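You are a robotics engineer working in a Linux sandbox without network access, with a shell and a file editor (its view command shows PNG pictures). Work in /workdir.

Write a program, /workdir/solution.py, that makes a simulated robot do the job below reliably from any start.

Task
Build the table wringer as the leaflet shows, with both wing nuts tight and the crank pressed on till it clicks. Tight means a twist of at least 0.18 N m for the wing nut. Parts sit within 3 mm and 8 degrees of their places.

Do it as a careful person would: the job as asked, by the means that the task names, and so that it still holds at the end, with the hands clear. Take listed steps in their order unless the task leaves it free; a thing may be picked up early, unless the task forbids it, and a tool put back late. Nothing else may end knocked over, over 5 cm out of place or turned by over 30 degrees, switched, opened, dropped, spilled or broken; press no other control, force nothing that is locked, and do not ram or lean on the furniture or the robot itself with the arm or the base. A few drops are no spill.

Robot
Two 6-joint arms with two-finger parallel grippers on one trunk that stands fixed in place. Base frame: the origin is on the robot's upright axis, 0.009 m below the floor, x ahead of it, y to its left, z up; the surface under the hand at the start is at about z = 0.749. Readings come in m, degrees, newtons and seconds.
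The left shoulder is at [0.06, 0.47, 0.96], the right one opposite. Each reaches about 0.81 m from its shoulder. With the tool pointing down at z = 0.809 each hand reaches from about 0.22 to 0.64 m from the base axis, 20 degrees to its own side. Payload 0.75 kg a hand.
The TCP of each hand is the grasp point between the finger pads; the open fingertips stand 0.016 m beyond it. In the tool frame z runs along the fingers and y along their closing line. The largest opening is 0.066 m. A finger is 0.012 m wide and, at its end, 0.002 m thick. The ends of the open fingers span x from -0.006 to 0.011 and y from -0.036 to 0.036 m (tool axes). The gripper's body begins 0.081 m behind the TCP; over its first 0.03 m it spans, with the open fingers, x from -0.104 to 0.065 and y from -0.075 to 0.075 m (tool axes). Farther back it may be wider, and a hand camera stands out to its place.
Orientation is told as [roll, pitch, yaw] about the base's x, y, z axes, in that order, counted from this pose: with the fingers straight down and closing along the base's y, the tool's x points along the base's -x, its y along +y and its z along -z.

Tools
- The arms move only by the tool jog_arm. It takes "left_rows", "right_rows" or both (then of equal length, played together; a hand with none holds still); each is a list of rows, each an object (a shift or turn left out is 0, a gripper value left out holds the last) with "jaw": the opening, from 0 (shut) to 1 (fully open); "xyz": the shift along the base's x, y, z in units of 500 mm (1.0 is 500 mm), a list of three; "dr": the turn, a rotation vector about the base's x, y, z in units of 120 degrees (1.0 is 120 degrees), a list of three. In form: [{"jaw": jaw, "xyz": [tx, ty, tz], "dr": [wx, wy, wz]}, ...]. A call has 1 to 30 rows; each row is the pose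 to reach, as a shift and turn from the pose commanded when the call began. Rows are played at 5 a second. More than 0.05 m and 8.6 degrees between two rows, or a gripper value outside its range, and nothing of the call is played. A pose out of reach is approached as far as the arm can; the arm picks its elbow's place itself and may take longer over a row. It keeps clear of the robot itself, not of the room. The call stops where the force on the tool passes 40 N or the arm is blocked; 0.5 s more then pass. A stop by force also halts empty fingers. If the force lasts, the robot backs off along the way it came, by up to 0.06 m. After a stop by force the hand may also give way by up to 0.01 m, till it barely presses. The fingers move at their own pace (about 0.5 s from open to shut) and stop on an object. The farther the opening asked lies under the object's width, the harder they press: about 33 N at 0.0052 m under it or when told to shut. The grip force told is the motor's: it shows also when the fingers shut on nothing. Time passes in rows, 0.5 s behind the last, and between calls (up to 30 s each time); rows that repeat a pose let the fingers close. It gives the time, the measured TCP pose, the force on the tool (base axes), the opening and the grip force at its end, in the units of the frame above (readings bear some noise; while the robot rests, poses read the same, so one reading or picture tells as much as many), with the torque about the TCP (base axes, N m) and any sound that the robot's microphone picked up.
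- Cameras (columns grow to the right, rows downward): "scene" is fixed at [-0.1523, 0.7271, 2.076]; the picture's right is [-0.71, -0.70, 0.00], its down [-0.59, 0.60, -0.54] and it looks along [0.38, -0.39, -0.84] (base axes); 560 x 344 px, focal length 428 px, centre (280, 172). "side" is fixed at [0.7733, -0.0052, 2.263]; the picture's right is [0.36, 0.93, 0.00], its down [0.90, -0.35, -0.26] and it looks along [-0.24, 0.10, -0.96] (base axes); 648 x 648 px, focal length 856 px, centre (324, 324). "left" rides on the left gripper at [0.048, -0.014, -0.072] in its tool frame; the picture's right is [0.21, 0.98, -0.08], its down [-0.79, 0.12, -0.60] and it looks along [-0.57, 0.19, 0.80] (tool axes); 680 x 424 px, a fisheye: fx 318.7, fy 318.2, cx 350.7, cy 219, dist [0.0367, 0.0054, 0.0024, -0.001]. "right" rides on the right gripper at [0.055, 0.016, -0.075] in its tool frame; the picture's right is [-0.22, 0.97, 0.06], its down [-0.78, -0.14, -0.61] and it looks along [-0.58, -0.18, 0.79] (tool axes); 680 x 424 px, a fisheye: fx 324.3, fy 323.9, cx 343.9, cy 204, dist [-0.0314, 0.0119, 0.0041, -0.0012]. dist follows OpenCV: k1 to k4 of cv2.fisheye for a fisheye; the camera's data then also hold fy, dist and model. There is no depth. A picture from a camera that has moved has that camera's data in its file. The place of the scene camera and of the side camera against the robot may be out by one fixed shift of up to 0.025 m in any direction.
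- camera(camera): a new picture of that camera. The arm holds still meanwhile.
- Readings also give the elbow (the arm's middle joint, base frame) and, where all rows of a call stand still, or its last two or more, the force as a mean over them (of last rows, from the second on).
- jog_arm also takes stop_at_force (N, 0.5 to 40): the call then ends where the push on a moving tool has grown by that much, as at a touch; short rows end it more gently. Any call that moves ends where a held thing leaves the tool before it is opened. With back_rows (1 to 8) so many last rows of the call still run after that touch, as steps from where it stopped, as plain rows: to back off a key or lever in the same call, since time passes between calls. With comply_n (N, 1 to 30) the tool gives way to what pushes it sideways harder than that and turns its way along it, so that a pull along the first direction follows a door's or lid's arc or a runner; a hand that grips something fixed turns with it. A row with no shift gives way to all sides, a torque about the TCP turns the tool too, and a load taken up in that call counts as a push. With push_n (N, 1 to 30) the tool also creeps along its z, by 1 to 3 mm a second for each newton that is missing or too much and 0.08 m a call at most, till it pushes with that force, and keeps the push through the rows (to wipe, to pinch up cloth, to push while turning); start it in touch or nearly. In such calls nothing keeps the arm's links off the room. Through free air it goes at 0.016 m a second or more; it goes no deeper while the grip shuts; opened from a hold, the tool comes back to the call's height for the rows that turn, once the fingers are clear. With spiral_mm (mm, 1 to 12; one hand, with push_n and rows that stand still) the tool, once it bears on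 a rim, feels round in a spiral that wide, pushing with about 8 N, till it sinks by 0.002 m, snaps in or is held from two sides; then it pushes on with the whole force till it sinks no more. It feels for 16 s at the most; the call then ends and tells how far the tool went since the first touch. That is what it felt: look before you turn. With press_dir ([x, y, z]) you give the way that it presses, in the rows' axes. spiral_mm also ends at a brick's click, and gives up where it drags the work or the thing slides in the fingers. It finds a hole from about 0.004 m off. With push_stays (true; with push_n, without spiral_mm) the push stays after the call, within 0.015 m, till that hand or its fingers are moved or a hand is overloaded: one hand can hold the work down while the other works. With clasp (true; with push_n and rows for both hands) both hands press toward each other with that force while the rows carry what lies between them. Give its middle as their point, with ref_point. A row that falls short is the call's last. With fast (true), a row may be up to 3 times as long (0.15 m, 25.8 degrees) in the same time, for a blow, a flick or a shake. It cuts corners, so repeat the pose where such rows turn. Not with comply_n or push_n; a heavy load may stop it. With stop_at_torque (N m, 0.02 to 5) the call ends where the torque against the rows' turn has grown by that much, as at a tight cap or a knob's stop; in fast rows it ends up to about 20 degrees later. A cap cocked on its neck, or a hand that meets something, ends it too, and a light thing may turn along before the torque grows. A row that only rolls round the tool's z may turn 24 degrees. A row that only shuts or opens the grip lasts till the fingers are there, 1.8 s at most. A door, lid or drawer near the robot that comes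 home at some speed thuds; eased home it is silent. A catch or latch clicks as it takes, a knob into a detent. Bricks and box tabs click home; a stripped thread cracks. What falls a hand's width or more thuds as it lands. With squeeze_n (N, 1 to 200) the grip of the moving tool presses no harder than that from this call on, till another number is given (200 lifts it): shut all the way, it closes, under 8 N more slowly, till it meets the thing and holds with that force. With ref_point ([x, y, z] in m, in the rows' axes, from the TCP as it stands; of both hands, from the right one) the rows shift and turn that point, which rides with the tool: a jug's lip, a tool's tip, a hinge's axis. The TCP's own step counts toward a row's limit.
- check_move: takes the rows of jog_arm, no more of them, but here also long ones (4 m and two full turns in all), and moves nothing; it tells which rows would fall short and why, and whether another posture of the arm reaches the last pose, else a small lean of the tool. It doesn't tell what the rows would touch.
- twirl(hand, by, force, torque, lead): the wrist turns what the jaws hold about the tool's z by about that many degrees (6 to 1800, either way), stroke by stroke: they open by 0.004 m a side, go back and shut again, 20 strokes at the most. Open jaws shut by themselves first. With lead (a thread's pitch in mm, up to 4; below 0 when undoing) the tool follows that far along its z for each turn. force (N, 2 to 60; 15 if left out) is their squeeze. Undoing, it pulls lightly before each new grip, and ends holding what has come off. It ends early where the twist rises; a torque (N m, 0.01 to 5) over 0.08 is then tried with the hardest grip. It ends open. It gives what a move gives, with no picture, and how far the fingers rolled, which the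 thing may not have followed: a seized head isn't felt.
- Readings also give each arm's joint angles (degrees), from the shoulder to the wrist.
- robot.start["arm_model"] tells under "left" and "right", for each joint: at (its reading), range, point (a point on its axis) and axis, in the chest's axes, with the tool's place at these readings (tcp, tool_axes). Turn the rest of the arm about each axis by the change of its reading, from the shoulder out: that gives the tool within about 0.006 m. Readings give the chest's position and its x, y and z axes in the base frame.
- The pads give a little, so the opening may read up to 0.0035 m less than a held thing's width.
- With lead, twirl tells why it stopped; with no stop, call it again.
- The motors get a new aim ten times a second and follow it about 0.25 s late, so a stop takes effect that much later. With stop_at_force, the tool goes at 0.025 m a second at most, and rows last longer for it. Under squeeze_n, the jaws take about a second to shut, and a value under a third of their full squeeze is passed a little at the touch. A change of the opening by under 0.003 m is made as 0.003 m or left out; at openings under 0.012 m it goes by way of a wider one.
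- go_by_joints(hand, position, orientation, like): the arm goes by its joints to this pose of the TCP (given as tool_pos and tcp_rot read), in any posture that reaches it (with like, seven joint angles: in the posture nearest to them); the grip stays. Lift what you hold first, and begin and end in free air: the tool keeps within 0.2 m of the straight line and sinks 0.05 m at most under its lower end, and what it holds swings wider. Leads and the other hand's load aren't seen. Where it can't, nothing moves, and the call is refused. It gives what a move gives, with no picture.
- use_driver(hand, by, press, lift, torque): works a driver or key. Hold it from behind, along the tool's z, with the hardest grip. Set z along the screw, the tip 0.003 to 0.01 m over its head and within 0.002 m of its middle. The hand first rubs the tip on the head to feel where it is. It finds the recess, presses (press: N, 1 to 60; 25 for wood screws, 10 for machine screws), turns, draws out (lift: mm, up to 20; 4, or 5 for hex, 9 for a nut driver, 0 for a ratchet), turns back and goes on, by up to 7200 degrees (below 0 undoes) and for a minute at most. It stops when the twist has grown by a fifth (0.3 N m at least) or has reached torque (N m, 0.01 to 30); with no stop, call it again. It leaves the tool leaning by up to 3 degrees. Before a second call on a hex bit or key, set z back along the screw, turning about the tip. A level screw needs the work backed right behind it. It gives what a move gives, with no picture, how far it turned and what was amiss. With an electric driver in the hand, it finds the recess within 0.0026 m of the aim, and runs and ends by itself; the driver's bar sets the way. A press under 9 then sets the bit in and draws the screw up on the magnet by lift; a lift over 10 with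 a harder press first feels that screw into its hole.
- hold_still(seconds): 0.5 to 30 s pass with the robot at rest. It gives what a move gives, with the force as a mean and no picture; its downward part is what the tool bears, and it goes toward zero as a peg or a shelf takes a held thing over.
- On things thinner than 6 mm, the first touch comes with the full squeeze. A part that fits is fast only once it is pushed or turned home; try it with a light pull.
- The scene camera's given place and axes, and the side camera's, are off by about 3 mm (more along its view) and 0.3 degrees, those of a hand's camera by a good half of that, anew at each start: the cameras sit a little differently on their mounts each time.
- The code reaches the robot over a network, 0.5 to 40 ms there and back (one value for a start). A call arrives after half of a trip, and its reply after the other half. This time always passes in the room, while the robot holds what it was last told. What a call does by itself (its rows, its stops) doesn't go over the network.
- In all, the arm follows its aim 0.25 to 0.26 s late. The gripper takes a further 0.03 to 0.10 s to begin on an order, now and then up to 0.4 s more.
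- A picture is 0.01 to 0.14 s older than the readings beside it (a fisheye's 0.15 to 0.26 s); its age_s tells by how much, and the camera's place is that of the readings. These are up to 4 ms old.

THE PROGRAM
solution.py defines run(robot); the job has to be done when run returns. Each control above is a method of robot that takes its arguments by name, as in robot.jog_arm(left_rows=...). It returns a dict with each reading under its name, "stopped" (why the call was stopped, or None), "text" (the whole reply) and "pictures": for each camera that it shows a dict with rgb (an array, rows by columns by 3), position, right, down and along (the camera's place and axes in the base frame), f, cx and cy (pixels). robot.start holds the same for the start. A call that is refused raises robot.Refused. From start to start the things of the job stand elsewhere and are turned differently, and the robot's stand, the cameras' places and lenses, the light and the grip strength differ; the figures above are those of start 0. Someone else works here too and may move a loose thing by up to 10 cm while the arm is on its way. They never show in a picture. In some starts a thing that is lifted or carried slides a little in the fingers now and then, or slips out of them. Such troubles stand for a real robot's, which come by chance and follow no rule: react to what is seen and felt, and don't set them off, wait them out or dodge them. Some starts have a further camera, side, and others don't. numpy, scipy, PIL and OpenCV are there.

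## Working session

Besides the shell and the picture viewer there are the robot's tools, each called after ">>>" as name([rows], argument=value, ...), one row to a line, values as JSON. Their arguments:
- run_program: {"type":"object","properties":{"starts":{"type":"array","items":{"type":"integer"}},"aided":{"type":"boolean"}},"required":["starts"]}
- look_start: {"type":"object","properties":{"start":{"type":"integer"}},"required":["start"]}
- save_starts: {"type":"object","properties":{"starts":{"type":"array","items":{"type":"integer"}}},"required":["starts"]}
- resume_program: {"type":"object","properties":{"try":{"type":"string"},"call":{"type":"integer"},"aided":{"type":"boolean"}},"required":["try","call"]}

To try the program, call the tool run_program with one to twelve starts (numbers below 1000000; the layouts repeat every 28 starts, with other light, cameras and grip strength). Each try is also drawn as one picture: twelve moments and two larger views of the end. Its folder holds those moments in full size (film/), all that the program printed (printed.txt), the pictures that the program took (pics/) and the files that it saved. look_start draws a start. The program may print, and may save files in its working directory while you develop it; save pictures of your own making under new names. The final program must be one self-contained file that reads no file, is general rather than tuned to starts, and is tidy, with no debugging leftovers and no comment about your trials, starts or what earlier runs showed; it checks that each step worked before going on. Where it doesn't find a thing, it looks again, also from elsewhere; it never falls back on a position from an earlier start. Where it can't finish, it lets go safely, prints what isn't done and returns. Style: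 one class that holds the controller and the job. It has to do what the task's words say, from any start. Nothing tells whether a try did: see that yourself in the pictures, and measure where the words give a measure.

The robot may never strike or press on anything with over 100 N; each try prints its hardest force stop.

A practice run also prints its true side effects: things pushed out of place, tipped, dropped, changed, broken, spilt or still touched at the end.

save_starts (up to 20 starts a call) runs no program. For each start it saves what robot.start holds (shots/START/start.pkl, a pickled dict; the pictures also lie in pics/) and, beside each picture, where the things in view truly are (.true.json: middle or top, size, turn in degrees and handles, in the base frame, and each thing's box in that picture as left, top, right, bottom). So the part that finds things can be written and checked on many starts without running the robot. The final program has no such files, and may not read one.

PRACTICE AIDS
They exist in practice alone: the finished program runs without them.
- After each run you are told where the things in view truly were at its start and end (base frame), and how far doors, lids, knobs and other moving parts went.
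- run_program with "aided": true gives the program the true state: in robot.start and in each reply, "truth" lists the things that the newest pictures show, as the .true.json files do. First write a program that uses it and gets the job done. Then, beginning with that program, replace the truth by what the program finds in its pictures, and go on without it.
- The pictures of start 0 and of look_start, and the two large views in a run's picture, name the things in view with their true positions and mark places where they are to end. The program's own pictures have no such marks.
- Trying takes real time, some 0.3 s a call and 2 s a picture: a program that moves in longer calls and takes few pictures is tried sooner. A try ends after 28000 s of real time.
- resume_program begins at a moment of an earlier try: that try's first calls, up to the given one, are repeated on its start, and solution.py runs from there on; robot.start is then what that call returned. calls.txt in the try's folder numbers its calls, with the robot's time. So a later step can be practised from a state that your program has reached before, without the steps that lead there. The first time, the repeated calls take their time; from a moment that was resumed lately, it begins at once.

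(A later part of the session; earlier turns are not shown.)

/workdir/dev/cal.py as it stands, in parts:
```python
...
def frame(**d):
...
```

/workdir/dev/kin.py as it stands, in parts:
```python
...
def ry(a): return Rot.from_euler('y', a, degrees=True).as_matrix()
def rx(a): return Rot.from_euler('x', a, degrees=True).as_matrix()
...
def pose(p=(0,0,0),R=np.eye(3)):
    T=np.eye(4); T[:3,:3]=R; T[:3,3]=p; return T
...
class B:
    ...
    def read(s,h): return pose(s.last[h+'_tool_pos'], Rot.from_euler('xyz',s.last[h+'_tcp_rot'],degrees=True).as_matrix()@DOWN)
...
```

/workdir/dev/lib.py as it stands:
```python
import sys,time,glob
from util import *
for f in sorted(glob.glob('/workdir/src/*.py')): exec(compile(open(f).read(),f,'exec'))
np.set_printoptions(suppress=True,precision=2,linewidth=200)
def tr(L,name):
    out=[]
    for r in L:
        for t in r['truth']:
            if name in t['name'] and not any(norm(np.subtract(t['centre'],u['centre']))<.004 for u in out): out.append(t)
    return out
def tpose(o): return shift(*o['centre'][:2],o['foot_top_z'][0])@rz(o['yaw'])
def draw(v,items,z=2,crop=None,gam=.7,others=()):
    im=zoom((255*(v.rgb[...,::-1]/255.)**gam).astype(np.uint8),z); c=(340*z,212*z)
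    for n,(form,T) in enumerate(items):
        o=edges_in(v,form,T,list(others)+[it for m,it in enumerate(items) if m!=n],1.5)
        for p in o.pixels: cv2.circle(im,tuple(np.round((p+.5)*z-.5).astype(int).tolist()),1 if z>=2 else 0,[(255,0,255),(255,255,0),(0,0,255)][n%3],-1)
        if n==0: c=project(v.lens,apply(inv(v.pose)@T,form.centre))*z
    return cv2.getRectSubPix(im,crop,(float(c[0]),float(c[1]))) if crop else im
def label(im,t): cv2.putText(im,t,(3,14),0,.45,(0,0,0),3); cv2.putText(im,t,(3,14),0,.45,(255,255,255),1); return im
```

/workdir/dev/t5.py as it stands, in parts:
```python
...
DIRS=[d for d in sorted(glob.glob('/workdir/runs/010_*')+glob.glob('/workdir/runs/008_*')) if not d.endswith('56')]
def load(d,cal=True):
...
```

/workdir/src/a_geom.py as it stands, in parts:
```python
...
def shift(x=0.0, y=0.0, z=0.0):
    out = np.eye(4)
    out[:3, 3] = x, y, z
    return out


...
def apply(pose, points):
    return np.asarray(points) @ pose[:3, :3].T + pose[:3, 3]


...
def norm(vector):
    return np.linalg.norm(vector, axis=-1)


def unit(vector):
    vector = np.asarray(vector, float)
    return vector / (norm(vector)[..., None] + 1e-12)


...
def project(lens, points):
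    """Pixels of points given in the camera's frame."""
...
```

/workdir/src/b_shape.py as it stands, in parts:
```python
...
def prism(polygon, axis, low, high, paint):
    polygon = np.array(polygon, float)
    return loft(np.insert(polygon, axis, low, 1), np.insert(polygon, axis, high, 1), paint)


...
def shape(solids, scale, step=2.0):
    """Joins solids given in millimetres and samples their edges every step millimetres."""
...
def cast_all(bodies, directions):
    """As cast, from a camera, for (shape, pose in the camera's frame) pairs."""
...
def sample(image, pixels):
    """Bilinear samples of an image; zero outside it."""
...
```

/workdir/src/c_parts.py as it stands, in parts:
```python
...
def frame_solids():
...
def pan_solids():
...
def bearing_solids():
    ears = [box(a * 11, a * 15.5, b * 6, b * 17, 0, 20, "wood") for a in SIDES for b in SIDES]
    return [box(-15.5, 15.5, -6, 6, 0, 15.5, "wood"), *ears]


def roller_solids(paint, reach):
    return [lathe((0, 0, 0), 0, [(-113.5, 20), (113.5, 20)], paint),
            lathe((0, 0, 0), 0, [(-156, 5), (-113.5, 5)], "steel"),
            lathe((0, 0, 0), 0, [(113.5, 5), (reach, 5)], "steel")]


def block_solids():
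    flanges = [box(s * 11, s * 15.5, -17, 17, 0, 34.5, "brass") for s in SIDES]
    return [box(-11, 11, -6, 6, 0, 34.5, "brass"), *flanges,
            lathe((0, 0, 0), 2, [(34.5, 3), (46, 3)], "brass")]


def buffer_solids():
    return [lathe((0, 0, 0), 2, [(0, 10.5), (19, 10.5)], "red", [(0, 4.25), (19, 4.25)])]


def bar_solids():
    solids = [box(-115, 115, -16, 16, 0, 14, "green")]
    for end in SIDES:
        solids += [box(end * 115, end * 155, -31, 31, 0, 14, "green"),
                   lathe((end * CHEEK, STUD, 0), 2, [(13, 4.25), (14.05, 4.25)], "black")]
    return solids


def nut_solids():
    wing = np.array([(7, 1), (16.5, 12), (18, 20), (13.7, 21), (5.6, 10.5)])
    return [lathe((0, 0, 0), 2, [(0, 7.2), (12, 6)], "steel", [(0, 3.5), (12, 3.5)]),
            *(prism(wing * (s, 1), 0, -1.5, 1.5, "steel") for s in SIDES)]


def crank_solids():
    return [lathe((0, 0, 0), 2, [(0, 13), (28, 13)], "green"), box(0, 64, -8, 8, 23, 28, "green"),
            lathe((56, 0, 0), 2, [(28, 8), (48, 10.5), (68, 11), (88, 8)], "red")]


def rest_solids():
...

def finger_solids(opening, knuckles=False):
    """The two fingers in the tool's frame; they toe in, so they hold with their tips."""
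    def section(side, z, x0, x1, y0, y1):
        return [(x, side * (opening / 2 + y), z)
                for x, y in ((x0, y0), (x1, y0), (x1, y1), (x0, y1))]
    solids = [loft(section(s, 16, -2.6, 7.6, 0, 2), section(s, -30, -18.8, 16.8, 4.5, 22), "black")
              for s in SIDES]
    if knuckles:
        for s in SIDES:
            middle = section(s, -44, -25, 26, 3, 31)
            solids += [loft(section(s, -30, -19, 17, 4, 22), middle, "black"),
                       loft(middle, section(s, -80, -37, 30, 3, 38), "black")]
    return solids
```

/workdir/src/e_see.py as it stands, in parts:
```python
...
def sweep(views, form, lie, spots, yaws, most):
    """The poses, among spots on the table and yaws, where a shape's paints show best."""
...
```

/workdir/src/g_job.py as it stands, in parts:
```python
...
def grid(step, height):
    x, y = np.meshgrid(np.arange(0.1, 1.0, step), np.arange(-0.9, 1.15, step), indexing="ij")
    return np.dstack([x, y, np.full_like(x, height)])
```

View /workdir/dev/a.png

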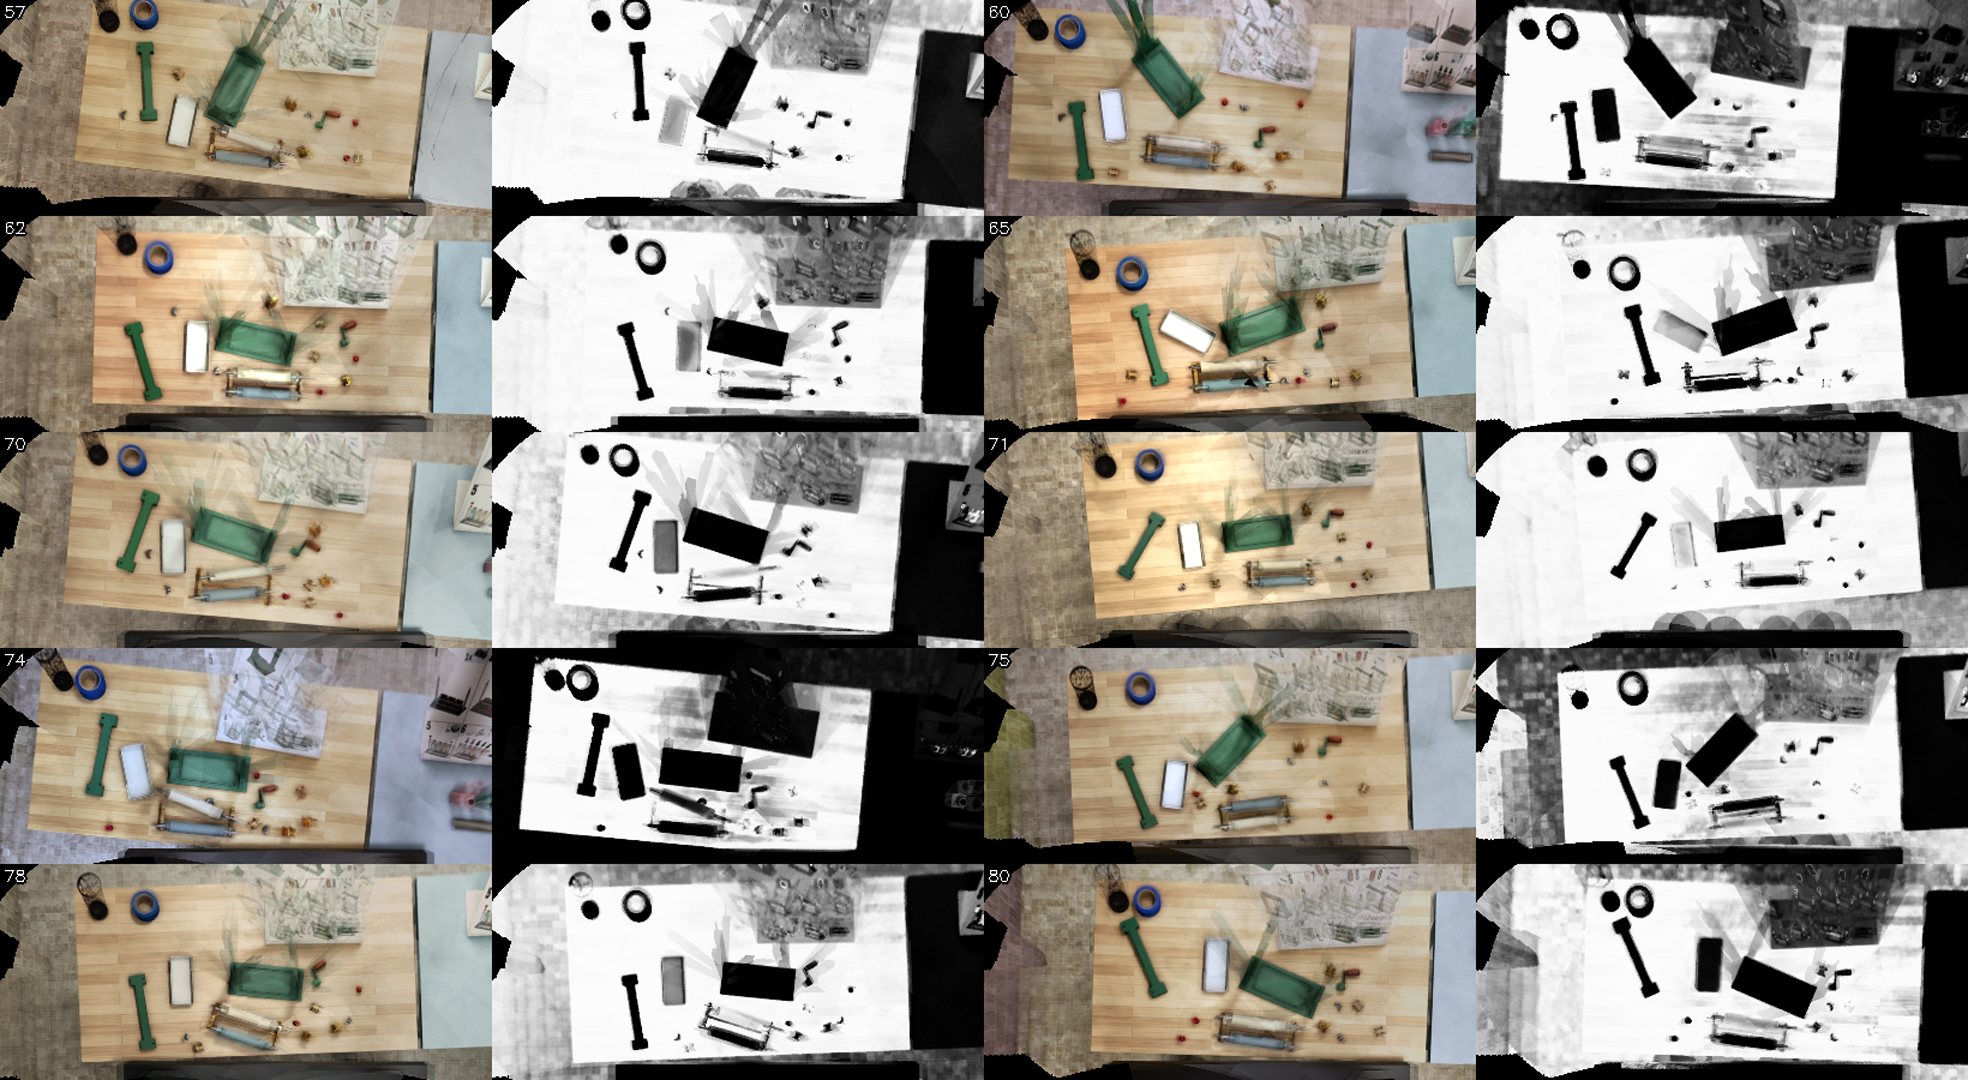

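```bash
cd /workdir
python - <<'E'
s=open('src/c_parts.py').read()
s=s.replace('''def finger_solids''','''def leaflet_solids():
    return [prism([(-107, 0), (107, 0), (30, 296)], 0, -234, 234, "white")]


def finger_solids''')
s+='''
def kind_of(solids, period, turns=(np.eye(4),), wobble=(1.5, 0.4, 0.4)):
    """A kind of thing: the yaw after which it looks the same, and the ways it can lie.

    The first of the turns is the usual one; wobble is its play in height, roll and pitch.
    """
    return Record(solids=solids, period=period, turns=turns, wobble=wobble)


def make_kinds(scale):
    upright = np.eye(4)
    kinds = {
        "frame": kind_of(frame_solids(), 360),
        "leaflet": kind_of(leaflet_solids(), 360),
        "bar": kind_of(bar_solids(), 360),
        "pan": kind_of(pan_solids(), 180),
        "grey roller": kind_of(roller_solids("grey", 156), 180, wobble=(4, 0.01, 1)),
        "cream roller": kind_of(roller_solids("cream", 179), 360, wobble=(4, 0.01, 1)),
        "rest": kind_of(rest_solids(), 180),
        "crank": kind_of(crank_solids(), 360, (rx(92), rx(-92)), (1.5, 2, 2)),
        "buffer": kind_of(buffer_solids(), 180, (upright, ry(90))),
        "brass block": kind_of(block_solids(), 180, (upright, rx(90), ry(90))),
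        "wing nut": kind_of(nut_solids(), 180, (ry(95), upright), (1.5, 8, 3)),
        "bearing": kind_of(bearing_solids(), 180, (upright, rx(90), ry(90), rx(180))),
    }
    for name, kind in kinds.items():
        kind.name = name
        kind.small = max(norm(item.corners).max() for item in kind.solids) < 60
        kind.form = shape(kind.solids, scale, 1.5 if kind.small else 4)
        kind.lies = []
        for turn in kind.turns:
            corners = apply(turn, kind.form.corners)
            middle = (corners.min(0) + corners.max(0)) / 2 * ("roller" not in name)
            kind.lies.append(shift(*-middle[:2], -corners[:, 2].min()) @ turn)
    return kinds

'''
open('src/c_parts.py','w').write(s)
E
cat >> src/e_see.py <<'E'

def best_views(views, form, pose, others, count):
    """The views that show most of a shape, and from nearest."""
    points = apply(pose, form.points[::max(1, len(form.points) // 40)])

    def worth(view):
        seen = apply(inv(view.pose), points)
        front = cast_all([(f, inv(view.pose) @ p) for f, p in others], unit(seen))[0] > norm(seen)
        shown = sample(view.clear, project(view.lens, seen)) * front
        return shown.mean() ** 2 / norm(seen).mean() ** 2

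    ranked = sorted(((worth(view), i) for i, view in enumerate(views)), reverse=True)[:count]
    return [views[i] for value, i in ranked if value > 0.3 * ranked[0][0]]

E
cat > dev/t11.py <<'E'
from t5 import *
NAMES={'leaflet':'leaflet','bar':'top bar','pan':'drip','grey roller':'grey top','cream roller':'cream','rest':'rest','crank':'crank','buffer':'buffer','brass block':'brass','wing nut':'nut','bearing':'bearing'}
def inside(spots,form,pose,m):
    c=apply(pose,form.corners)[:,:2]; e=ConvexHull(c).equations; return (spots[:,:2]@e[:,:2].T+e[:,2]).max(1)<m
if __name__=='__main__':
  for d in [d for d in DIRS if '010' in d][int(sys.argv[1])::2]:
    L,J,V=load(d); V=[v for v in V if v.tag=='survey']; K=make_kinds(J.scale); G=J.frame.pose@inv(tpose(tr(L,'frame')[0]))
    spots=grid(.005,J.table).reshape(-1,3); ro=tr(L,'rest')[0]['centre']; spots=spots[(spots[:,0]>max(.19,ro[0]-.14))&(spots[:,0]<.9)&(abs(spots[:,1]-ro[1])<.68)]
    spots=spots[~inside(spots,J.frame.form,J.frame.pose,0)]; others=[(J.frame.form,J.frame.pose)]; s=d[-2:]; t0=time.time()
    for n,tn in NAMES.items():
        k=K[n]; TT=[apply(G,o['centre']) for o in tr(L,tn) if 'caddy' not in o['name']]
        C=sweep(V,k.form,k.lies[0],spots[::1 if k.small or n=='crank' else 3 if n!='leaflet' else 17],[0,60,120] if k.small else range(0,360,8) if n=='crank' else range(-110,-69,4) if n=='leaflet' else range(0,180,4),5 if k.small else 3)
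        s+='\n  %-7s'%n[:7] if n in('leaflet','buffer') else ' | '+n[:5]
        for c in C[:4 if k.small else 2]:
            e=min([norm((apply(c.pose,k.form.centre)-t)[:2]) for t in TT]+[9]); s+=' %.2f:%s'%(c.score,'%.0f'%(e*1e3) if e<.1 else 'X')
        if not k.small and n!='rest' and 'roller' not in n: spots=spots[~inside(spots,k.form,C[0].pose,.005)]
        if n=='rest': spots=spots[~inside(spots,k.form,G@tpose(tr(L,'rest')[0]),.005)]
    print(s,'%.0fs'%(time.time()-t0),flush=True)
E
dev/par t11.py
```

```text
57
  leaflet 0.44:27 0.42:19 | bar 0.94:3 0.72:28 | pan 0.50:2 0.46:25 | grey  0.82:7 0.73:37 | cream 0.61:29 0.54:4 | rest 0.49:8 0.45:X | crank 0.48:13 0.40:X
  buffer  0.93:2 0.92:3 0.70:79 0.25:X | brass 0.84:5 0.76:9 0.48:X 0.42:X | wing  0.50:X 0.48:X 0.48:X 0.46:X | beari 0.71:X 0.69:X 0.61:13 0.55:X 15s
62
  leaflet 0.48:54 0.48:56 | bar 0.97:4 0.70:33 | pan 0.72:9 0.57:19 | grey  0.69:4 0.62:32 | cream 0.58:21 0.56:46 | rest 0.42:11 0.42:X | crank 0.47:16 0.32:X
  buffer  0.98:2 0.96:2 0.81:X 0.38:X | brass 0.72:11 0.59:5 0.40:17 0.34:19 | wing  0.68:X 0.68:X 0.61:X 0.60:X | beari 0.68:X 0.61:X 0.55:X 0.51:6 17s
70
  leaflet 0.52:41 0.50:21 | bar 0.96:3 0.70:30 | pan 0.85:1 0.65:29 | grey  0.78:5 0.72:29 | cream 0.76:29 0.69:55 | rest 0.75:6 0.42:X | crank 0.45:16 0.34:X
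  buffer  0.96:1 0.93:6 0.50:X 0.20:X | brass 0.82:1 0.71:12 0.56:13 0.42:30 | wing  0.76:3 0.63:5 0.55:X 0.49:X | beari 0.84:70 0.71:X 0.64:5 0.60:X 17s
74
  leaflet 0.54:41 0.51:64 | bar 0.91:8 0.79:26 | pan 0.84:5 0.62:29 | grey  0.94:7 0.88:37 | cream 0.56:40 0.51:13 | rest 0.46:6 0.46:X | crank 0.46:18 0.39:91
  buffer  0.95:6 0.81:91 0.80:3 0.42:X | brass 0.80:5 0.70:9 0.58:20 0.45:25 | wing  0.69:2 0.65:1 0.62:X 0.57:X | beari 0.71:X 0.64:X 0.61:5 0.51:X 21s
78
  leaflet 0.48:31 0.45:16 | bar 0.96:5 0.70:40 | pan 0.73:7 0.57:31 | grey  0.85:3 0.75:28 | cream 0.47:16 0.44:31 | rest 0.62:2 0.45:X | crank 0.42:13 0.39:X
  buffer  0.96:1 0.95:6 0.60:X | brass 0.77:5 0.76:3 0.41:23 0.34:X | wing  0.70:2 0.69:5 0.61:X 0.55:X | beari 0.76:X 0.72:X 0.67:8 0.63:X 21s
83
  leaflet 0.48:27 0.46:14 | bar 0.97:3 0.74:28 | pan 0.77:8 0.63:25 | grey  0.77:4 0.72:27 | cream 0.56:19 0.53:45 | rest 0.52:5 0.35:X | crank 0.43:15 0.37:X
  buffer  0.97:2 0.95:2 0.78:X 0.45:X | brass 0.85:6 0.65:12 0.39:14 0.36:19 | wing  0.63:X 0.59:2 0.55:X 0.52:X | beari 0.79:X 0.67:58 0.64:X 0.56:14 13s
60
  leaflet 0.54:30 0.54:38 | bar 0.96:3 0.71:28 | pan 0.91:10 0.68:34 | grey  0.88:6 0.84:24 | cream 0.40:21 0.37:X | rest 0.64:3 0.34:X | crank 0.49:17 0.38:X
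  buffer  0.96:3 0.94:4 0.71:X 0.36:X | brass 0.82:8 0.77:3 0.48:23 0.47:26 | wing  0.79:4 0.64:8 0.63:X 0.49:X | beari 0.67:X 0.67:X 0.66:5 0.54:X 21s
65
  leaflet 0.49:53 0.47:55 | bar 0.94:12 0.79:14 | pan 0.66:11 0.48:32 | grey  0.84:8 0.76:20 | cream 0.51:18 0.51:X | rest 0.48:6 0.46:X | crank 0.46:18 0.41:X
  buffer  0.96:6 0.94:4 0.70:X 0.30:X | brass 0.84:4 0.69:X 0.65:18 0.41:X | wing  0.69:3 0.59:10 0.55:X 0.55:X | beari 0.67:X 0.65:90 0.63:X 0.54:8 17s
71
  leaflet 0.42:72 0.41:52 | bar 0.94:2 0.70:29 | pan 0.42:11 0.42:X | grey  0.85:6 0.79:25 | cream 0.55:34 0.52:3 | rest 0.59:5 0.43:X | crank 0.48:12 0.35:X
  buffer  0.95:2 0.95:2 0.50:X 0.34:X | brass 0.62:6 0.60:5 0.38:29 0.35:X | wing  0.69:5 0.68:X 0.65:X 0.65:X | beari 0.68:7 0.67:X 0.60:X 0.59:X 18s
75
  leaflet 0.43:48 0.41:35 | bar 0.95:5 0.72:29 | pan 0.82:6 0.67:20 | grey  0.90:2 0.85:31 | cream 0.64:25 0.60:15 | rest 0.46:13 0.46:X | crank 0.48:16 0.36:X
  buffer  0.95:1 0.89:2 0.81:X 0.39:X | brass 0.69:6 0.65:5 0.45:X 0.35:X | wing  0.67:X 0.66:X 0.61:X 0.60:X | beari 0.66:X 0.63:X 0.58:X 0.57:8 22s
80
  leaflet 0.52:44 0.48:62 | bar 0.97:5 0.73:21 | pan 0.81:3 0.62:25 | grey  0.93:2 0.85:31 | cream 0.77:25 0.71:55 | rest 0.46:X 0.44:6 | crank 0.43:20 0.31:31
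  buffer  0.97:3 0.94:1 0.81:X 0.45:X | brass 0.78:2 0.66:6 0.37:24 0.35:27 | wing  0.75:3 0.70:X 0.70:4 0.68:X | beari 0.75:X 0.65:X 0.61:X 0.57:X 18s
```

```bash
cd /workdir && ls && ls src dev && wc -l src/*
```

```text
dev
pics
runs
shots
solution.py
src
start0
dev:
a.png
b.png
base0.py
c1.py
c2.py
c3.py
c4.py
c5.py
c6.py
c7.py
c8.py
cal.py
kin.py
lib.py
o0.txt
o1.txt
obs18.pkl
off18.pkl
par
plan_view.py
t1.py
t10.py
t11.py
t2.py
t3.py
t4.py
t5.py
t6.py
t7.py
t8.py
t9.py
util.py

src:
a_geom.py
b_shape.py
c_parts.py
d_arm.py
e_see.py
g_job.py
  136 src/a_geom.py
  144 src/b_shape.py
  140 src/c_parts.py
  103 src/d_arm.py
  236 src/e_see.py
   84 src/g_job.py
  843 total
```

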